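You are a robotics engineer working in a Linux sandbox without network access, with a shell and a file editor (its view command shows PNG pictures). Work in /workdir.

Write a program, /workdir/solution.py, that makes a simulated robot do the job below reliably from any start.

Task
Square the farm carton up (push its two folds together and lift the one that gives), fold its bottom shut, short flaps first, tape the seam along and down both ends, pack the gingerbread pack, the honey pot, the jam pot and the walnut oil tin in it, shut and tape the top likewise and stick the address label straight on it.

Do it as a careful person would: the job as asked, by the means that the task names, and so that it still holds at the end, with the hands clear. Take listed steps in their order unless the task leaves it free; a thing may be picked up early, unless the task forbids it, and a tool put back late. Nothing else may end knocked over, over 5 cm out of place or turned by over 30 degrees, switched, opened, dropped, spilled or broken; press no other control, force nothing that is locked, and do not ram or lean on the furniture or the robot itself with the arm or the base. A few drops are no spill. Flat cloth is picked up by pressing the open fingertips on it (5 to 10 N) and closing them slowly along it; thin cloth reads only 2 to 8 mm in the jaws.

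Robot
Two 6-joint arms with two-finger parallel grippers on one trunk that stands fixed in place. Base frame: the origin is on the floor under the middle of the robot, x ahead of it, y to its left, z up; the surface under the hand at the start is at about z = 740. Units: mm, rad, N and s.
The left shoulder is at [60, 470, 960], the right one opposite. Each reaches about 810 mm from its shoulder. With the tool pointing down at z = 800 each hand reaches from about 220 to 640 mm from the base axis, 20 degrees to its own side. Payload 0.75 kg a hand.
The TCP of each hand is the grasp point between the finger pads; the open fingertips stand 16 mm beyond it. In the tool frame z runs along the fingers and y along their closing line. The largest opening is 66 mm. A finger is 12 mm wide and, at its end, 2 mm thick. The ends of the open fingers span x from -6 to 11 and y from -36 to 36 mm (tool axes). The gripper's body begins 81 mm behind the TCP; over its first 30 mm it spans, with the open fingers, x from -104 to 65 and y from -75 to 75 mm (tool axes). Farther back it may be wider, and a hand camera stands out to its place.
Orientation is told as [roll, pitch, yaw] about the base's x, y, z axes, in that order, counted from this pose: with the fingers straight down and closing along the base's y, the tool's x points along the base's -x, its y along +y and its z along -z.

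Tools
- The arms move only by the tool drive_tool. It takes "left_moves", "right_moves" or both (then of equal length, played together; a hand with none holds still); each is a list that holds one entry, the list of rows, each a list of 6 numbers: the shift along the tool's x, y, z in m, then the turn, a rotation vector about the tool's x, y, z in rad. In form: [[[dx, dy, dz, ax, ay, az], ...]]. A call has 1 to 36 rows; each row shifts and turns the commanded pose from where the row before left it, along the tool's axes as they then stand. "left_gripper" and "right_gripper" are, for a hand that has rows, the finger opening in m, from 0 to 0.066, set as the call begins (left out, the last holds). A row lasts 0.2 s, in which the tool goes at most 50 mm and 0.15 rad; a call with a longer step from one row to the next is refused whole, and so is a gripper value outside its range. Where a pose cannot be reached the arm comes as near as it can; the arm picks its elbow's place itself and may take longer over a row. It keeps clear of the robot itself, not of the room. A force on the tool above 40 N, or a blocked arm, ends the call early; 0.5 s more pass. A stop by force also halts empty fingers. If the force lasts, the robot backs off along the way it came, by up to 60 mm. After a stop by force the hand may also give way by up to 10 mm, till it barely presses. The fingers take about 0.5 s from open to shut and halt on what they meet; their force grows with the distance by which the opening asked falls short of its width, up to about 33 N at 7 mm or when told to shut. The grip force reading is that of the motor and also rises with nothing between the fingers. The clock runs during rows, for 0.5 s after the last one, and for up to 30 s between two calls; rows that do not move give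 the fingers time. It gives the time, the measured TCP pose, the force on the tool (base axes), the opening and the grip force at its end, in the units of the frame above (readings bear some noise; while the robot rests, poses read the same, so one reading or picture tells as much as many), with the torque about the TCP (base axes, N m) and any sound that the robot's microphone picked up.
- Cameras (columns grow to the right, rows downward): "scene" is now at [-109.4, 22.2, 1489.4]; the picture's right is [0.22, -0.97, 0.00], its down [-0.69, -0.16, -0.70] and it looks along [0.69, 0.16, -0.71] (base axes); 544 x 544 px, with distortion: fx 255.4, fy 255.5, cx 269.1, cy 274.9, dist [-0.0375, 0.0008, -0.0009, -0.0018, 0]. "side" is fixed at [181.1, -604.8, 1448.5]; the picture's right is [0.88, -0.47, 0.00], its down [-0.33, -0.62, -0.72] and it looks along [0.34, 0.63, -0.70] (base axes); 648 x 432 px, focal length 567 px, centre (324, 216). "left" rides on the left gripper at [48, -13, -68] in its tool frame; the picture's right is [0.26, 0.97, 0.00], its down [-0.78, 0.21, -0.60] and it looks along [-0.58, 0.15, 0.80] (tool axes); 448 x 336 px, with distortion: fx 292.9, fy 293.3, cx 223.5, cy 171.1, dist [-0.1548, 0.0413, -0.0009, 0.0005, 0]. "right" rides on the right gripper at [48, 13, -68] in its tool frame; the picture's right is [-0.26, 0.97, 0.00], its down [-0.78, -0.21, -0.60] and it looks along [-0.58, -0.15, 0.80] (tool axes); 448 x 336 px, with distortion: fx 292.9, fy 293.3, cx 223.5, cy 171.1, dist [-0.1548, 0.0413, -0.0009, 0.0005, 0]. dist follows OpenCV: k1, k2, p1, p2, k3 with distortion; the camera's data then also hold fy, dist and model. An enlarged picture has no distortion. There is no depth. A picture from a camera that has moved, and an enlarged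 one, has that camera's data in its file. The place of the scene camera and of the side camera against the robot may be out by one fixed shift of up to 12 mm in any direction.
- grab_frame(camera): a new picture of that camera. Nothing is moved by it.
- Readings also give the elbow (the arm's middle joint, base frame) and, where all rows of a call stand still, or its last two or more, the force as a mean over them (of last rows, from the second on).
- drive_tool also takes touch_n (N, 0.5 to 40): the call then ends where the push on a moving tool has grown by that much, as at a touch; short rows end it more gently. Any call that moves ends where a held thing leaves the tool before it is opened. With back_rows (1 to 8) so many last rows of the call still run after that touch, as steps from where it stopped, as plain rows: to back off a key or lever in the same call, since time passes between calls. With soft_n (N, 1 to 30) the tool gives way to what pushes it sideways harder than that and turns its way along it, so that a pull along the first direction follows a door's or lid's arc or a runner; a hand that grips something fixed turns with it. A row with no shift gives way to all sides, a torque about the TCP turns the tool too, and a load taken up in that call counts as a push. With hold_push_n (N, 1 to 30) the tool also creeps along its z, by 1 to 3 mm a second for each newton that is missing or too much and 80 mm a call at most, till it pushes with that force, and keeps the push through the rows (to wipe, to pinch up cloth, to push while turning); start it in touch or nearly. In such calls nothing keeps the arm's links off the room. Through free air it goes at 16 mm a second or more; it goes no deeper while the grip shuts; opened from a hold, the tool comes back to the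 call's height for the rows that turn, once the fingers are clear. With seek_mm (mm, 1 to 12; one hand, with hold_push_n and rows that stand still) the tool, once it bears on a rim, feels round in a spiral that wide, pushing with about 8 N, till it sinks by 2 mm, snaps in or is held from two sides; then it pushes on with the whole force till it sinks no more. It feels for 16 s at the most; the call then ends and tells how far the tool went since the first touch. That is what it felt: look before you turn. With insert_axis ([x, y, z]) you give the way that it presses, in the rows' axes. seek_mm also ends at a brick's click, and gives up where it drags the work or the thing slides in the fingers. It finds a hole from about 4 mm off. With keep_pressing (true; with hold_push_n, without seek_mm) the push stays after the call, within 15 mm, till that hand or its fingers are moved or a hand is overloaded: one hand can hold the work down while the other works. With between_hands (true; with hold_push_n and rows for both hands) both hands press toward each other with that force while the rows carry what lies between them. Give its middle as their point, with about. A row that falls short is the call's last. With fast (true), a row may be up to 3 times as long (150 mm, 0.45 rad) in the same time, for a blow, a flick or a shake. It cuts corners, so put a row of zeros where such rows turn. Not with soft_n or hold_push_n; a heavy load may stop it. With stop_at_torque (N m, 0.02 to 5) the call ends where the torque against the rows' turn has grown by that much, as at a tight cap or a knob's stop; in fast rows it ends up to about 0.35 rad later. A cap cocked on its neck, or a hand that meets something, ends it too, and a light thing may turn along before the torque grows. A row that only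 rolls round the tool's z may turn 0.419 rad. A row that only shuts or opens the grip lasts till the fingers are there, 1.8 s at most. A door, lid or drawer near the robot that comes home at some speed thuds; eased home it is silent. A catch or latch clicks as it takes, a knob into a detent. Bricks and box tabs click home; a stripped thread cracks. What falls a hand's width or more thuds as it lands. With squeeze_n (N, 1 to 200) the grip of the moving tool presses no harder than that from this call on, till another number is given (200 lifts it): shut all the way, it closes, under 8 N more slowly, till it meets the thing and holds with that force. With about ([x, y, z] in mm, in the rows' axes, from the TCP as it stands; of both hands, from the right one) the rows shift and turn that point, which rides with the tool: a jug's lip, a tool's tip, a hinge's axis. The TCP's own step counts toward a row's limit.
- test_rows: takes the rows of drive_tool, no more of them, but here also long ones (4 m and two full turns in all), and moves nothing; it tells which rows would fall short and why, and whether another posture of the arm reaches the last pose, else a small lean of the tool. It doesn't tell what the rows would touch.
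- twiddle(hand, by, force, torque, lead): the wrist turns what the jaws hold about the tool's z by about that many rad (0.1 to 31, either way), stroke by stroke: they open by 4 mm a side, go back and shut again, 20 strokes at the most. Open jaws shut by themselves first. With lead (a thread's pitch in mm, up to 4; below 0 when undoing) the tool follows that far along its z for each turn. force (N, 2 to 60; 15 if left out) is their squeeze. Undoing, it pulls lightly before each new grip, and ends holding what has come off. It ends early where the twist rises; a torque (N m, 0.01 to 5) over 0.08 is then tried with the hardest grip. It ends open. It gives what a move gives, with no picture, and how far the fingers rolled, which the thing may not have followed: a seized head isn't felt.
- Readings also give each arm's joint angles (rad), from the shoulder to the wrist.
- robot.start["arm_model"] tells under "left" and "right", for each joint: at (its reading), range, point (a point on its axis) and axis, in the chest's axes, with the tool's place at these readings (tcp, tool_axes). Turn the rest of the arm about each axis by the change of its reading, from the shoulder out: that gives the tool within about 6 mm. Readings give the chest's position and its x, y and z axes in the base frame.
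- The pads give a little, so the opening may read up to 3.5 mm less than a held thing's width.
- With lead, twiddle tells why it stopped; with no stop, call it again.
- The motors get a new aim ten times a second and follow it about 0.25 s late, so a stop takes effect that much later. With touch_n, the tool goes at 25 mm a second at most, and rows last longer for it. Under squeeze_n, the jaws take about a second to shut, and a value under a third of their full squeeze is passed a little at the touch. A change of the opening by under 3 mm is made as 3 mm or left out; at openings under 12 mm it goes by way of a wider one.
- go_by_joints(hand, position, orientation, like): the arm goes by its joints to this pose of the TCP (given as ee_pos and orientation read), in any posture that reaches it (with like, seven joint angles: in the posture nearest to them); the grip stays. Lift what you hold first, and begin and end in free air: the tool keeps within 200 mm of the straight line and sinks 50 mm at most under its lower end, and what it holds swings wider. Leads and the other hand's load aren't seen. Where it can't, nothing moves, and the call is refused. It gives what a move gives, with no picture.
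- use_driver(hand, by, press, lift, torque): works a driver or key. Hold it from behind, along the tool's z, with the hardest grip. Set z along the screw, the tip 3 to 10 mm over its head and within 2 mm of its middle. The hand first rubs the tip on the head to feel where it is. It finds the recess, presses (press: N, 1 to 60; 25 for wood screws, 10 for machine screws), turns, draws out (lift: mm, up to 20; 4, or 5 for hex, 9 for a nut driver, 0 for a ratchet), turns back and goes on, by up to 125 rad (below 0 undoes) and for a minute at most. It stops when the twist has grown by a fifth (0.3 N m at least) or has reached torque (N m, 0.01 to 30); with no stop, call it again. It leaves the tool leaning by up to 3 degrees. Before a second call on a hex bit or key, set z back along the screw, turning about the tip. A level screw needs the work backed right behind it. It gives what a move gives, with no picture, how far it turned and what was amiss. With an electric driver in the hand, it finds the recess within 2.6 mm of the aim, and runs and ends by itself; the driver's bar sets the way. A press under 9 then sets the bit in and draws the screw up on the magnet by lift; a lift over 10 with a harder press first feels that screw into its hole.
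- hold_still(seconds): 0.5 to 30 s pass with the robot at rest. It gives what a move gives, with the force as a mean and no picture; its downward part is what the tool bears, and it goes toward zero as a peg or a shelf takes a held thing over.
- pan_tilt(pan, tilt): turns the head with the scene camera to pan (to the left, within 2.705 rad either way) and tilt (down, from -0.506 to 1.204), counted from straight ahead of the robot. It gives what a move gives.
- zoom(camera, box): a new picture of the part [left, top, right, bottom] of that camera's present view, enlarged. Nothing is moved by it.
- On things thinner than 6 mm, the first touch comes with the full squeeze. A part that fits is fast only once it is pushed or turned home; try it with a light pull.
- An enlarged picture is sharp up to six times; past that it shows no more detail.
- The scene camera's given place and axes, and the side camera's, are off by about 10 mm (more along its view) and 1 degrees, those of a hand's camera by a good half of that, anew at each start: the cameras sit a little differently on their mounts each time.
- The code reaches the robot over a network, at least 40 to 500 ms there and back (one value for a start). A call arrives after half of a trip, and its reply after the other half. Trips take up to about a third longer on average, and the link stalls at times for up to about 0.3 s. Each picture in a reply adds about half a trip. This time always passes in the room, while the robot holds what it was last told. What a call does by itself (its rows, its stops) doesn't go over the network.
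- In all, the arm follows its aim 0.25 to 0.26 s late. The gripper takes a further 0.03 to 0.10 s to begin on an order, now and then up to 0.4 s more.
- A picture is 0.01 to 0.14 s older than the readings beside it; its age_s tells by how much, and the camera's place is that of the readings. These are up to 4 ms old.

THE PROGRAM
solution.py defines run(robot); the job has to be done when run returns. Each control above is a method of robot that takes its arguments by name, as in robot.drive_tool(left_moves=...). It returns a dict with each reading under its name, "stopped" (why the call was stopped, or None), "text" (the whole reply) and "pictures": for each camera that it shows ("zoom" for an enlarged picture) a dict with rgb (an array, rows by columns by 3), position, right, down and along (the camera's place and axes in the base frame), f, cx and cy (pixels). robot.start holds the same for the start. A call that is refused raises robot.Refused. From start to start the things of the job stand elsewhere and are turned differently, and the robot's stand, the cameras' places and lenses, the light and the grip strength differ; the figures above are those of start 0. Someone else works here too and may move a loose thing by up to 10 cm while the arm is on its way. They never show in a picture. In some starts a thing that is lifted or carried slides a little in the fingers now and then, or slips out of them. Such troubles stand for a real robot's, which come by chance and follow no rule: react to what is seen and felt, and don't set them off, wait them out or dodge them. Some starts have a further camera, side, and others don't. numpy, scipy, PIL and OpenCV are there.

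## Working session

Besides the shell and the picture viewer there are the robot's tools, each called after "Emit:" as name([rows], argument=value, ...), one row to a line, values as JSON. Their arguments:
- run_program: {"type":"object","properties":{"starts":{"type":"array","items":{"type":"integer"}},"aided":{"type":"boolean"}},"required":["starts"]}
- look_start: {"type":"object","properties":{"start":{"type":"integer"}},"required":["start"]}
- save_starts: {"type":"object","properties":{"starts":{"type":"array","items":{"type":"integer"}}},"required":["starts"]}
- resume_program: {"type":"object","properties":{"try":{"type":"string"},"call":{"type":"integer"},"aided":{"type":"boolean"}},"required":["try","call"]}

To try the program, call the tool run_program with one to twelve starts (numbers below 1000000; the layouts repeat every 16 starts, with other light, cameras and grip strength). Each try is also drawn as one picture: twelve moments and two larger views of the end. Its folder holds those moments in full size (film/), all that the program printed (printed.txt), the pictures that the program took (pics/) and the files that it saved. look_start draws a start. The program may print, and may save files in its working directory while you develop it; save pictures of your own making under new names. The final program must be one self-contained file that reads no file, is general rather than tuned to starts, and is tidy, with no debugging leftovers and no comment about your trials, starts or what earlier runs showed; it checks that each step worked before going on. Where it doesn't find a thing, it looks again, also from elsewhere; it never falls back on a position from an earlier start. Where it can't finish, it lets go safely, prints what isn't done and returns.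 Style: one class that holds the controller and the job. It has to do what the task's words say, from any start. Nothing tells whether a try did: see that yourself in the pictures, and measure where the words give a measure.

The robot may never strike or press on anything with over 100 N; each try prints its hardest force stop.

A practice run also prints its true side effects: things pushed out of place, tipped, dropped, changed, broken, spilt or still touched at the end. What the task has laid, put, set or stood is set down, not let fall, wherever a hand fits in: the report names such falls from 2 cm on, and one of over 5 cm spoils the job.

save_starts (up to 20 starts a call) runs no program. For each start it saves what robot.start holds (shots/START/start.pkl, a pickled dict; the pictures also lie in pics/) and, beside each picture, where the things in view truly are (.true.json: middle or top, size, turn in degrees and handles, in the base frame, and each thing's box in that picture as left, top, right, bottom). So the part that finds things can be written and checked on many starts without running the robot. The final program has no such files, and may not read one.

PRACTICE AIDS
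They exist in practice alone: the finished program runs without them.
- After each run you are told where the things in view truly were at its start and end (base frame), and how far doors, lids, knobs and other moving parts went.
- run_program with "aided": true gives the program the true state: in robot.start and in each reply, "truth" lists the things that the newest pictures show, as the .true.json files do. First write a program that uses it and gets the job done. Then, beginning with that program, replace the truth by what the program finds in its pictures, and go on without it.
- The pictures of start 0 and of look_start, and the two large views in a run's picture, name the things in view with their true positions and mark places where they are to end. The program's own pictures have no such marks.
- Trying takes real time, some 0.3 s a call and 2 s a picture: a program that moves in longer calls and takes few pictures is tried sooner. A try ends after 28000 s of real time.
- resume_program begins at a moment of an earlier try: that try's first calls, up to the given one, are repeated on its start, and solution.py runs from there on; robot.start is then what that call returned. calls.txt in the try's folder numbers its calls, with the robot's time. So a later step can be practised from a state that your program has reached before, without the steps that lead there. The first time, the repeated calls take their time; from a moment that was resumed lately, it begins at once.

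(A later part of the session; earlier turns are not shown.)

View /workdir/tmp/m.png

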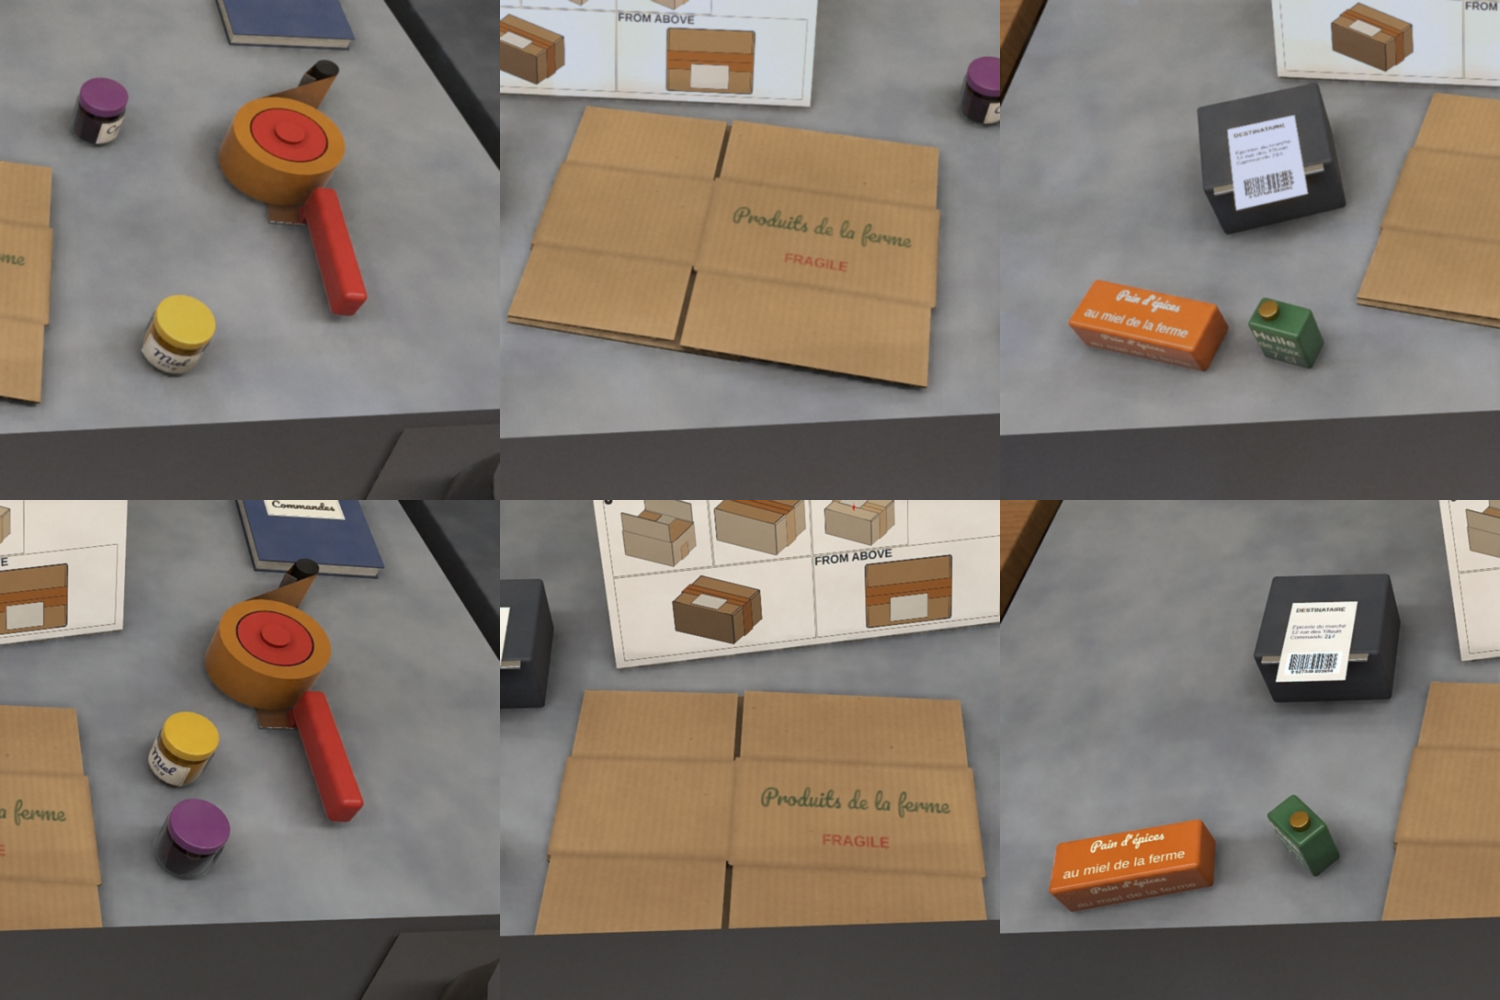

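```bash
cd /workdir && ls && ls sol dev tmp | head -120 && wc -l sol/*.py dev/*.py
```

```text
dev
pics
runs
shots
sol
solution.py
start0
tmp
dev:
b
calfit.py
design.py
dry.py
dry2.py
env.py
fit.py
fit2.py
fitcal.py
fric.py
harness.py
layouts.py
lib.py
mk
packopt.py
vis.py

sol:
a_head.py
b_see.py
m_control.py
n_calibrate.py
p_square.py
r_tape.py
s_pack.py

tmp:
000_left.png
000_right.png
000_side.png
003_right.png
004_left.png
007_right.png
008_left.png
011_right.png
013_left.png
cal.pkl
crop.py
design.py
e.py
e1.py
e2.py
e3.py
exp.py
hand.py
ik.py
last.sh
log.pkl
m.png
marks.pkl
mo.py
mont.py
new.py
o1
o2
over.pkl
plat.py
scene.png
side.png
t1.py
t2.py
t3.py
t4.py
t5.py
t6.py
z.py
  183 sol/a_head.py
   93 sol/b_see.py
  136 sol/m_control.py
   84 sol/n_calibrate.py
  176 sol/p_square.py
   57 sol/r_tape.py
   99 sol/s_pack.py
   51 dev/calfit.py
   48 dev/design.py
   48 dev/dry.py
   23 dev/dry2.py
   13 dev/env.py
   36 dev/fit.py
   31 dev/fit2.py
   24 dev/fitcal.py
   13 dev/fric.py
  116 dev/harness.py
   15 dev/layouts.py
  189 dev/lib.py
   45 dev/packopt.py
   19 dev/vis.py
 1499 total
```

```bash
cd /workdir && cat sol/a_head.py sol/b_see.py
```

```text
"""Squares up the farm carton, shuts and tapes it, packs it and sticks the label on.

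Poses are 4 x 4 matrices in the base frame; lengths are in mm, angles in degrees, joints in rad.
"""
import cv2
import numpy as np
from scipy.optimize import least_squares
from scipy.spatial.transform import Rotation

SIDE = {"left": 1, "right": -1}
OTHER = {"left": "right", "right": "left"}
TABLE = 740.0

# The arm.
UPPER_ARM, FOREARM, HAND, ELBOW_BEND = 305.9, 300.0, 199.8, 0.196
JOINT_LOW = np.array([-3.054, -1.815, 0.035, -3.054, -1.833, -3.054])
JOINT_HIGH = np.array([3.054, 1.222, 3.107, 3.054, 2.199, 3.054])
JOINT_FRICTION = np.array([5.0, 10.5, 9.0, 6.0, 6.5, 5.0]) / 1000       # rad
FRICTION_BY_TORQUE = np.array([0, 1.2, 0, 0, 0, 0]) / 1000              # rad per N m
SAG_BY_OWN_WEIGHT = np.array([0, 3.2, 1.7, 0, 0, 0]) / 1000             # rad per N m
SAG_BY_LOAD = np.array([0, 5.0, 1.5, 23.0, 9.0, 60.0]) / 1000           # rad per N m

# How far the readings may be off: for each arm its six joints (degrees), its foot's place (mm) and tilt,
# then the scene camera's place and aim. The waist is off together with the forearm's roll.
ERROR_SPREAD = np.diag([0.25, 0.4, 0.4, 4, 1.2, 2.5, 3.5, 3.5, 1, 0.35, 0.35] * 2 + [10, 10, 15, 0.8, 0.8, 0.8])
ERROR_SPREAD[[0, 11], [3, 14]] = -1.28
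ARM_ERRORS, CAMERA_ERRORS = {"left": slice(0, 11), "right": slice(11, 22)}, slice(22, 28)

# Poses (x, y, z, lean, pitch, yaw) in which a hand shows its fingertips to the scene camera.
SHOWING = ((250, 150, 870, 30, 20, 0), (430, -60, 870, 60, 0, -50), (250, 150, 870, 60, -20, -50),
           (250, 150, 1100, 60, -20, -50), (250, -60, 870, 60, -20, -50), (250, 40, 1100, 30, 0, -50),
           (250, 260, 870, 0, 20, -50), (430, 260, 1100, 60, 20, -50), (250, -60, 1100, 30, 45, 0),
           (340, 260, 870, -30, 45, -50))
USUAL_POSTURE = (0.8, 0, 2, 0, 1, 0.8)

# The carton: half length and half width between the creases, wall height, flap length.
LONG, WIDE, WALL, FLAP = 110.0, 80.0, 111.0, 80.0

# The tape gun: where it is held, from its roller, and its weight (kg) with its place in the tool frame.
GUN_GRASP, GUN_LOAD, ROLLER = (-196, 33, 0), (0.45, (-55, 10, 45)), 12.5


class Failed(Exception):
    """A step of the job could not be done."""


def shift(x=0.0, y=0.0, z=0.0):
    pose = np.eye(4)
    pose[:3, 3] = x, y, z
    return pose


def turn(axis, degrees):
    i, j = {"x": (1, 2), "y": (2, 0), "z": (0, 1)}[axis]
    pose = np.eye(4)
    pose[i, i] = pose[j, j] = np.cos(np.radians(degrees))
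    pose[j, i] = np.sin(np.radians(degrees))
    pose[i, j] = -pose[j, i]
    return pose


def place(x, y, z=TABLE, yaw=0.0):
    return shift(x, y, z) @ turn("z", yaw)


def yaw_of(pose):
    return np.degrees(np.arctan2(pose[1, 0], pose[0, 0]))


def wrap(degrees, period=360.0):
    return (degrees + period / 2) % period - period / 2


def sin(degrees):
    return np.sin(np.radians(degrees))


def cos(degrees):
    return np.cos(np.radians(degrees))


def apply(pose, points):
    return np.asarray(points, float) @ pose[:3, :3].T + pose[:3, 3]


def rotation_vector(pose):
    return Rotation.from_matrix(pose[:3, :3]).as_rotvec()


def blend(a, b, share):
    """The pose that lies by this share of the way from a to b."""
    pose = shift(*(a[:3, 3] + share * (b[:3, 3] - a[:3, 3])))
    pose[:3, :3] = a[:3, :3] @ Rotation.from_rotvec(share * rotation_vector(inv(a) @ b)).as_matrix()
    return pose


inv = np.linalg.inv
DOWN = np.diag([-1.0, 1.0, -1.0, 1.0])      # fingers down, closing along y, TCP at the origin
TIP = DOWN @ shift(z=-16)                   # the same with the fingertips at the origin

# The things to pack, in their order: the hand, the size, the squeeze (N), the hand's pitch and the place on the
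# carton's floor. The hand is too wide to reach the far end upright, so the pack is set there on its near edge.
FLOOR = 8.0
GOODS = {
    "gingerbread pack": ("left", (120, 48, 42), 5, 0, shift(40, -3) @ turn("y", -20) @ shift(24) @ turn("z", 90)),
    "honey pot": ("right", (52, 52, 58), 200, 8, shift(2, 30) @ turn("z", -90)),
    "jam pot": ("right", (52, 52, 58), 200, -4, shift(2, -30) @ turn("z", -90)),
    "walnut oil tin": ("left", (48, 30, 69), 200, 25, shift(-64)),
}


def arm_frames(hand, joints):
    """The frames after each of the six joints, and the tool pose."""
    a = np.degrees(joints) * [-SIDE[hand], 1, 1, -SIDE[hand], 1, -SIDE[hand]]
    links = (shift(60, 470 * SIDE[hand], 960), shift(),
             shift(UPPER_ARM * np.sin(ELBOW_BEND), 0, UPPER_ARM * np.cos(ELBOW_BEND)),
             shift(z=FOREARM), shift(), shift())
    frames = [np.eye(4)]
    for link, axis, angle in zip(links, "zyyzyz", a):
        frames.append(frames[-1] @ link @ turn(axis, angle))
    return np.array(frames[1:]), frames[-1] @ shift(z=HAND)


def solve_arm(hand, pose, near, margin=0.04):
    """The joint angles for a tool pose that lie nearest to `near`, or None."""
    mirror = -SIDE[hand]
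    wrist = pose[:3, 3] - HAND * pose[:3, 2] - (60, 470 * SIDE[hand], 960)
    cosine = (wrist @ wrist - UPPER_ARM ** 2 - FOREARM ** 2) / (2 * UPPER_ARM * FOREARM)
    if abs(cosine) > 0.985:
        return None
    bend = np.arccos(cosine)
    lean = (np.arctan2(np.hypot(*wrist[:2]), wrist[2])
            - np.arctan2(FOREARM * np.sin(bend), UPPER_ARM + FOREARM * np.cos(bend)))
    swing = np.arctan2(wrist[1], wrist[0])
    rest = (turn("z", np.degrees(swing)) @ turn("y", np.degrees(lean + bend))).T @ pose
    found = [np.array([mirror * swing, lean - ELBOW_BEND, bend + ELBOW_BEND,
                       mirror * np.arctan2(s * rest[1, 2], s * rest[0, 2]),
                       s * np.arccos(np.clip(rest[2, 2], -1, 1)),
                       mirror * np.arctan2(s * rest[2, 1], -s * rest[2, 0])]) for s in (1, -1)]
    found = [q for q in found if np.all(q > JOINT_LOW + margin) and np.all(q < JOINT_HIGH - margin)]
    return min(found, key=lambda q: np.abs(q - near).sum(), default=None)


def arm_errors(errors, hand):
    """The offsets of the joints, and how the whole arm is displaced."""
    errors, shoulder = errors[ARM_ERRORS[hand]], shift(60, 470 * SIDE[hand], 960)
    tilt = shoulder @ turn("x", errors[9]) @ turn("y", errors[10]) @ shift(*-shoulder[:3, 3])
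    return np.radians(errors[:6]), shift(*errors[6:9]) @ tilt


def true_tool(errors, hand, joints):
    """The tool pose at these joint readings."""
    offsets, foot = arm_errors(errors, hand)
    return foot @ arm_frames(hand, joints + offsets)[1]


def true_view(errors, picture):
    """A picture of the scene camera with the pose that it was truly taken from."""
    moved, turned = np.split(errors[CAMERA_ERRORS], 2)
    pose = shift(*(picture["position"] + moved))
    axes = np.column_stack([picture["right"], picture["down"], picture["along"]])
    pose[:3, :3] = cv2.Rodrigues(np.radians(turned))[0] @ axes
    return dict(picture, pose=pose)


def weight_torques(hand, joints, load):
    """The joint torques from the arm's own weight and from a load (kg, place in the tool frame)."""
    frames, tool = arm_frames(hand, joints)
    points = frames[:, :3, 3]
    axes = np.array([frame[:3, i] * (-SIDE[hand] if i == 2 else 1)
                     for frame, i in zip(frames, (2, 1, 1, 2, 1, 2))])

    def torques(mass, centre, carriers):
        torque = np.sum(axes * np.cross(centre - points, (0, 0, -9.81e-3 * mass)), axis=1)
        return torque * (np.arange(6) < carriers)

    own = (torques(0.79, 0.3 * points[1] + 0.7 * points[2], 2)
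           + torques(0.73, 0.38 * points[2] + 0.62 * points[3], 3)
           + torques(0.85, apply(tool, (-10, 0, -105)), 6))
    return own, torques(load[0], apply(tool, load[1]), 6)


NO_LOAD = (0.0, (0, 0, 0))


def project(picture, points):
    local = (np.asarray(points, float) - picture["pose"][:3, 3]) @ picture["pose"][:3, :3]
    return local[..., :2] / local[..., 2:] * picture["f"] + (picture["cx"], picture["cy"])


def on_level(picture, pixels, z):
    """Where the rays through these pixels meet the height z."""
    flat = (np.asarray(pixels, float) - (picture["cx"], picture["cy"])) / picture["f"]
    rays = np.concatenate([flat, np.ones_like(flat[..., :1])], -1) @ picture["pose"][:3, :3].T
    eye = picture["pose"][:3, 3]
    return eye + rays * (z - eye[2]) / rays[..., 2:]


def sample(image, pixels):
    pixels = np.asarray(pixels, np.float32)
    flat = pixels.reshape(len(pixels), -1, 2)
    return cv2.remap(image, flat, None, cv2.INTER_LINEAR, borderValue=np.nan).reshape(pixels.shape[:-1])


def prism(lower, upper):
    """The side faces between two rings of points."""
    lower, upper = np.asarray(lower, float), np.asarray(upper, float)
    return np.stack([lower, np.roll(lower, -1, 0), np.roll(upper, -1, 0), upper], 1)


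def rectangle(x0, x1, y0, y1, z):
    return np.array([(x0, y0, z), (x1, y0, z), (x1, y1, z), (x0, y1, z)], float)


def paint(picture, faces):
    """Where these faces (n x 4 x 3) cover the picture."""
    mask = np.zeros(picture["rgb"].shape[:2], np.uint8)
    for face in project(picture, faces):
        cv2.fillPoly(mask, [np.round(face * 16).astype(np.int32)], 1, shift=4)
    return mask.astype(np.float32)


def outline(picture, faces, spacing=5.0):
    """Points on the faces' outline in the picture: (corner, next corner, share between them), and the way out."""
    corners = project(picture, faces).reshape(-1, 2)
    first = np.arange(len(corners))
    second = first - first % 4 + (first + 1) % 4
    counts = (np.linalg.norm(corners[second] - corners, axis=1) / spacing).astype(int)
    first, second = np.repeat(first, counts), np.repeat(second, counts)
    share = np.concatenate([(np.arange(count) + 0.5) / count for count in counts])[:, None]
    along = corners[second] - corners[first]
    pixels = corners[first] + share * along
    normal = along[:, ::-1] * (1, -1) / np.linalg.norm(along, axis=1, keepdims=True)
    mask = paint(picture, faces)
    way = sample(mask, pixels - 1.6 * normal) - sample(mask, pixels + 1.6 * normal)
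    keep = np.abs(way) > 0.7
    return first[keep], second[keep], share[keep], (normal * np.sign(way)[:, None])[keep]


def between(faces, first, second, share):
    corners = faces.reshape(-1, 3)
    return corners[first] + share * (corners[second] - corners[first])


def find_edges(image, pixels, normals, reach):
    """How far along each normal the image drops by a clear step, which is 1 or more; nan where it doesn't."""
    steps = np.arange(-reach - 3, reach + 4)
    profile = sample(image, pixels[:, None] + steps[:, None] * normals[:, None])
    drop = profile[:, :-4] + profile[:, 1:-3] / 2 - profile[:, 3:-1] / 2 - profile[:, 4:]
    before, at, after = drop[:, :-2] / 1.5, drop[:, 1:-1] / 1.5, drop[:, 2:] / 1.5
    good = (at > 1) & (at >= before) & (at > after)
    best = np.argmax(np.where(good, np.minimum(at, 2) - np.abs(steps[3:-3]) / reach, -np.inf), axis=1)
    before, at, after, good = (values[np.arange(len(best)), best] for values in (before, at, after, good))
    return np.where(good, steps[3:-3][best] + (after - before) / np.maximum(2 * (2 * at - before - after), 1e-6), np.nan)


def shift_scores(image, pixels, normals, reach):
    """For each shift of an outline in the picture, up to `reach`, the share of it that lies on clear steps."""
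    padded = np.pad(image, reach + 8, constant_values=np.nan)
    size = 2 * reach + 1
    score = np.zeros((size, size), np.float32)
    for pixel, normal in zip(np.clip(pixels, 0, np.array(image.shape[::-1]) - 1), normals):
        (u, v), (s, t) = (np.round(pixel + way * normal).astype(int) + 8 for way in (-2.5, 2.5))
        score += np.nan_to_num(np.clip(padded[v:v + size, u:u + size] - padded[t:t + size, s:s + size], -1, 1))
    return score / max(1, len(pixels))


def finger_ends(width):
    """The last 30 mm of both fingers, in the tool frame."""
    return np.concatenate([prism(rectangle(-1.4, 8.9, s * width / 2, s * (width / 2 + 1.2), 16),
                                 rectangle(-12.3, 14.5, s * (width / 2 + 3.1), s * (width / 2 + 15), -14))
                           for s in (1, -1)])


def darkness(picture):
    return -np.minimum(picture["rgb"].max(2), 1.0) / 0.14
```

```bash
cd /workdir && cat sol/m_control.py sol/n_calibrate.py
```

```text
class CartonPacker:
    """The controller of both arms and the job."""

    def __init__(self, robot):
        self.robot = robot
        self.reading = dict(robot.start)
        self.heard = []
        self.errors = np.zeros(len(ERROR_SPREAD))
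        self.grey = np.ones(3, np.float32)
        self.load = {hand: NO_LOAD for hand in SIDE}
        self.aim, self.sent, self.joints, self.heading = {}, {}, {}, {}
        self.take_measured()

    # ---------------------------------------------------------------- moving

    def call(self, control, **arguments):
        reply = getattr(self.robot, control)(**arguments)
        self.reading.update(reply)
        self.heard += [line for line in reply["text"].splitlines() if line.startswith("heard")]
        return reply

    def pose(self, hand):
        return true_tool(self.errors, hand, self.measured_joints(hand))

    def measured_joints(self, hand):
        return np.delete(self.reading[hand + "_joint angles"], 2)

    def width(self, hand):
        return self.reading[hand + "_width"]

    def solve(self, hand, pose, near=None):
        """The joint readings at which the tool truly has this pose, or None."""
        offsets, foot = arm_errors(self.errors, hand)
        joints = solve_arm(hand, inv(foot) @ pose, offsets + (self.joints[hand] if near is None else near))
        return None if joints is None else joints - offsets

    def command_for(self, hand, joints, heading):
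        """The pose to command so that the soft joints, moving in `heading`, come to `joints`."""
        own, carried = weight_torques(hand, joints, self.load[hand])
        friction = JOINT_FRICTION + FRICTION_BY_TORQUE * np.abs(own + carried)
        sag = SAG_BY_OWN_WEIGHT * own + SAG_BY_LOAD * carried
        return arm_frames(hand, np.clip(joints + heading * friction - sag, JOINT_LOW, JOINT_HIGH))[1]

    def swing(self, hand, pose, near=None):
        """Goes by the joints through free air, which also makes the commanded pose known."""
        joints = self.solve(hand, pose, near)
        if joints is None:
            raise Failed(f"the {hand} hand can't reach a pose")
        heading = np.clip((joints - self.joints[hand]) / 0.05, -1, 1)
        sent = self.command_for(hand, joints, heading)
        reply = self.call("go_by_joints", hand=hand, position=sent[:3, 3].tolist(),
                          orientation=Rotation.from_matrix((sent @ DOWN)[:3, :3]).as_euler("xyz").tolist(),
                          like=np.insert(joints, 2, 0).tolist())
        self.aim[hand], self.sent[hand], self.joints[hand], self.heading[hand] = pose, sent, joints, heading
        if reply["stopped"]:
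            self.take_measured()
            raise Failed(f"the {hand} hand met something on its way")

    def flip_wrist(self, hand, point, pose, near):
        """Goes through the straight wrist to its other posture, keeping `point` (tool frame) on its way."""
        first, last = self.joints[hand], self.solve(hand, pose, near)
        if last is None:
            raise Failed(f"the {hand} hand can't reach a pose")
        start, end = apply(self.aim[hand], point), apply(pose, point)
        path = []
        for share in np.linspace(0, 1, 21)[1:]:
            joints, goal = first + share * (last - first), start + share * (end - start)
            joints[:3] = least_squares(
                lambda arm: apply(true_tool(self.errors, hand, np.r_[arm, joints[3:]]), point) - goal, joints[:3]).x
            path.append(true_tool(self.errors, hand, joints))
        return self.move(**{hand: path}, step=45)

    def take_measured(self):
        for hand in SIDE:
            self.joints[hand], self.heading[hand] = self.measured_joints(hand), np.zeros(6)
            self.aim[hand], self.sent[hand] = self.pose(hand), arm_frames(hand, self.joints[hand])[1]

    def sample(self, paths, step):
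        """Cuts the hands' paths, which are played together, into the poses of single rows."""
        count = max(len(path) for path in paths.values())
        poses = {hand: [self.aim[hand]] for hand in paths}
        for i in range(count):
            legs = {hand: (poses[hand][-1], path[min(i, len(path) - 1)]) for hand, path in paths.items()}
            rows = max(max(np.linalg.norm(b[:3, 3] - a[:3, 3]) / step,
                           np.linalg.norm(rotation_vector(inv(a) @ b)) / np.clip(step / 120, 0, max(0.1, step / 350)))
                       for a, b in legs.values())
            rows = max(1, int(np.ceil(rows - 0.01)))
            for hand, (a, b) in legs.items():
                poses[hand] += [blend(a, b, (k + 1) / rows) for k in range(rows)]
        return {hand: samples[1:] for hand, samples in poses.items()}

    def plan_rows(self, hand, poses):
        """For each pose the state that the hand is in once it is there."""
        joints, heading, states = self.joints[hand], self.heading[hand], []
        for pose in poses:
            after = self.solve(hand, pose, joints)
            if after is None or np.abs(after - joints).max() > 1.2:
                raise Failed(f"the {hand} hand can't reach {pose[:3, 3].round()}")
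            heading = np.clip(heading + (after - joints) / 0.004, -1, 1)
            joints = after
            states.append((pose, self.command_for(hand, joints, heading), joints, heading))
        return states

    def move(self, left=None, right=None, step=30.0, grip=None, wait=0, **options):
        """Moves through a pose or a list of poses, `step` mm a row. False if a force stopped it."""
        paths = {hand: path if isinstance(path, list) else [path]
                 for hand, path in (("left", left), ("right", right)) if path is not None}
        states = {hand: self.plan_rows(hand, poses + poses[-1:] * wait)
                  for hand, poses in self.sample(paths, step).items()}
        rows = {hand: [] for hand in paths}
        for now in zip(*states.values()):
            legs = [(self.sent[hand], state[1]) for hand, state in zip(paths, now)]
            parts = 1 + int(max(max(np.linalg.norm(b[:3, 3] - a[:3, 3]) / 49,
                                    np.linalg.norm(rotation_vector(inv(a) @ b)) / 0.147) for a, b in legs))
            for hand, state, (a, b) in zip(paths, now, legs):
                for k in range(parts):
                    change = inv(blend(a, b, k / parts)) @ blend(a, b, (k + 1) / parts)
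                    rows[hand].append([*(change[:3, 3] / 1000).tolist(), *rotation_vector(change).tolist()])
                self.aim[hand], self.sent[hand], self.joints[hand], self.heading[hand] = state
        options.update({hand + "_gripper": opening / 1000 for hand, opening in (grip or {}).items()})
        for first in range(0, len(next(iter(rows.values()))), 36):
            reply = self.call("drive_tool", **options,
                              **{hand + "_moves": [rows[hand][first:first + 36]] for hand in paths})
            if reply["stopped"] or any("out of reach" in key for key in reply):
                self.take_measured()
                return False
        return True

    def both(self, poses_of, **options):
        """Moves both hands; `poses_of` gives a hand's path from its side, +1 or -1."""
        return self.move(poses_of(1), poses_of(-1), **options)

    def grip(self, wait=3, **openings):
        return self.move(**{hand: self.aim[hand] for hand in openings}, grip=openings, wait=wait)

    # ---------------------------------------------------------------- seeing

    def look(self, centre, radius):
        """An enlarged picture of the scene camera round a point, its colours relative to the table's grey."""
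        view = true_view(self.errors, self.scene)
        size = view["rgb"].shape[1::-1]
        half = min(int(radius * view["f"] / apply(inv(view["pose"]), centre)[2]), min(size) // 2)
        u, v = np.clip(project(view, centre), half, np.subtract(size, half)).astype(int).tolist()
        picture = self.call("zoom", camera="scene", box=[u - half, v - half, u + half, v + half])["pictures"]["zoom"]
        colours = cv2.GaussianBlur(picture["rgb"].astype(np.float32), (0, 0), 0.7) / self.grey
        return true_view(self.errors, dict(picture, rgb=colours))

    def park(self, *hands):
        for hand in hands:
            self.swing(hand, place(330, SIDE[hand] * 470, 1130) @ DOWN, USUAL_POSTURE)

    def aim_head(self):
        """Turns the head to the table, where it stays, and takes the table's commonest colour as its grey."""
        self.call("pan_tilt", pan=-0.05, tilt=0.9)
        self.park(*SIDE)
        self.scene = self.call("grab_frame", camera="scene")["pictures"]["scene"]
        picture = self.look((420, 0, TABLE), 500)
        grid = [(x, y, TABLE) for x in range(260, 640, 8) for y in range(-480, 481, 8)]
        u, v = np.clip(project(picture, grid), 0, np.subtract(picture["rgb"].shape[1::-1], 1)).astype(int).T
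        colours = np.log(picture["rgb"][v, u] + 1)
        tints = colours - colours.mean(1, keepdims=True)
        alike = [np.linalg.norm(tints - tint, axis=1) < 0.05 for tint in tints[::23]]
        self.grey = np.exp(np.median(colours[max(alike, key=np.sum)], axis=0))

    def match_fingers(self, hand, joints, width, picture, reach):
        """Points on the outline of the fingers (tool frame), the way out and where they are seen; or None."""
        picture, tool, faces = true_view(self.errors, picture), true_tool(self.errors, hand, joints), finger_ends(width)
        *where, normals = outline(picture, apply(tool, faces), 3)
        points = between(faces, *where)
        points, normals = points[points[:, 2] > -12], normals[points[:, 2] > -12]
        pixels, image = project(picture, apply(tool, points)), darkness(picture)
        fingers, play = (points[:, 1] > 0, points[:, 1] < 0), np.ones((1 + reach // 6,) * 2)
        scores = [shift_scores(image, pixels[finger], normals[finger], reach) for finger in fingers]
        together = sum(cv2.dilate(score, play) for score in scores)
        near = cv2.dilate(np.uint8(together == together.max()), play)
        for finger, score in zip(fingers, scores):
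            pixels[finger] += np.subtract(cv2.minMaxLoc(score, near)[3], reach)
        edges = find_edges(image, pixels, normals, 4)
        seen = np.isfinite(edges)
        if together.max() < 1.3 or seen.mean() < 0.6:
            return None
        return points[seen], normals[seen], (pixels + edges[:, None] * normals)[seen]

    def fit_errors(self, views, reach):
        """Fits the errors of the arms and the camera to pictures of the fingers; gives the hands of those that fit."""
        found = [(view, self.match_fingers(*view, reach)) for view in views]
        found = [(*view, *match) for view, match in found if match]

        def misfits(errors):
            return [np.sum((project(true_view(errors, picture), apply(true_tool(errors, hand, joints), points)) - seen)
                           * normals, axis=1) for hand, joints, _, picture, points, normals, seen in found]

        def residuals(scaled):
            parts = misfits(ERROR_SPREAD @ scaled)
            return np.concatenate([part / np.sqrt(len(part) / 6) for part in parts] + [scaled / 2])

        start = np.linalg.solve(ERROR_SPREAD, self.errors)
        self.errors = ERROR_SPREAD @ least_squares(residuals, start, loss="soft_l1", f_scale=0.7, max_nfev=12).x
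        return [view[0] for view, part in zip(found, misfits(self.errors)) if np.median(np.abs(part)) < 2]

    def calibrate(self):
        """Finds how far the arms and the camera are from where they are read, by looking at the fingertips."""
        self.grip(left=66, right=66)
        views = []
        for _ in range(2):
            for hand, side in SIDE.items():
                for x, y, z, lean, pitch, yaw in SHOWING:
                    self.swing(hand, place(x, side * y, z) @ turn("y", pitch) @ turn("x", -side * lean)
                               @ turn("z", -side * yaw) @ TIP, USUAL_POSTURE)
                    picture = self.look(self.pose(hand)[:3, 3], 105)
                    views.append((hand, self.measured_joints(hand), self.width(hand), picture))
                self.park(hand)
            for reach in (150, 30, 6):
                fitting = self.fit_errors(views, reach)
            self.park(*SIDE)
            if all(fitting.count(hand) >= 6 for hand in SIDE):
                return
        raise Failed("the fingertips can't be made out")
```

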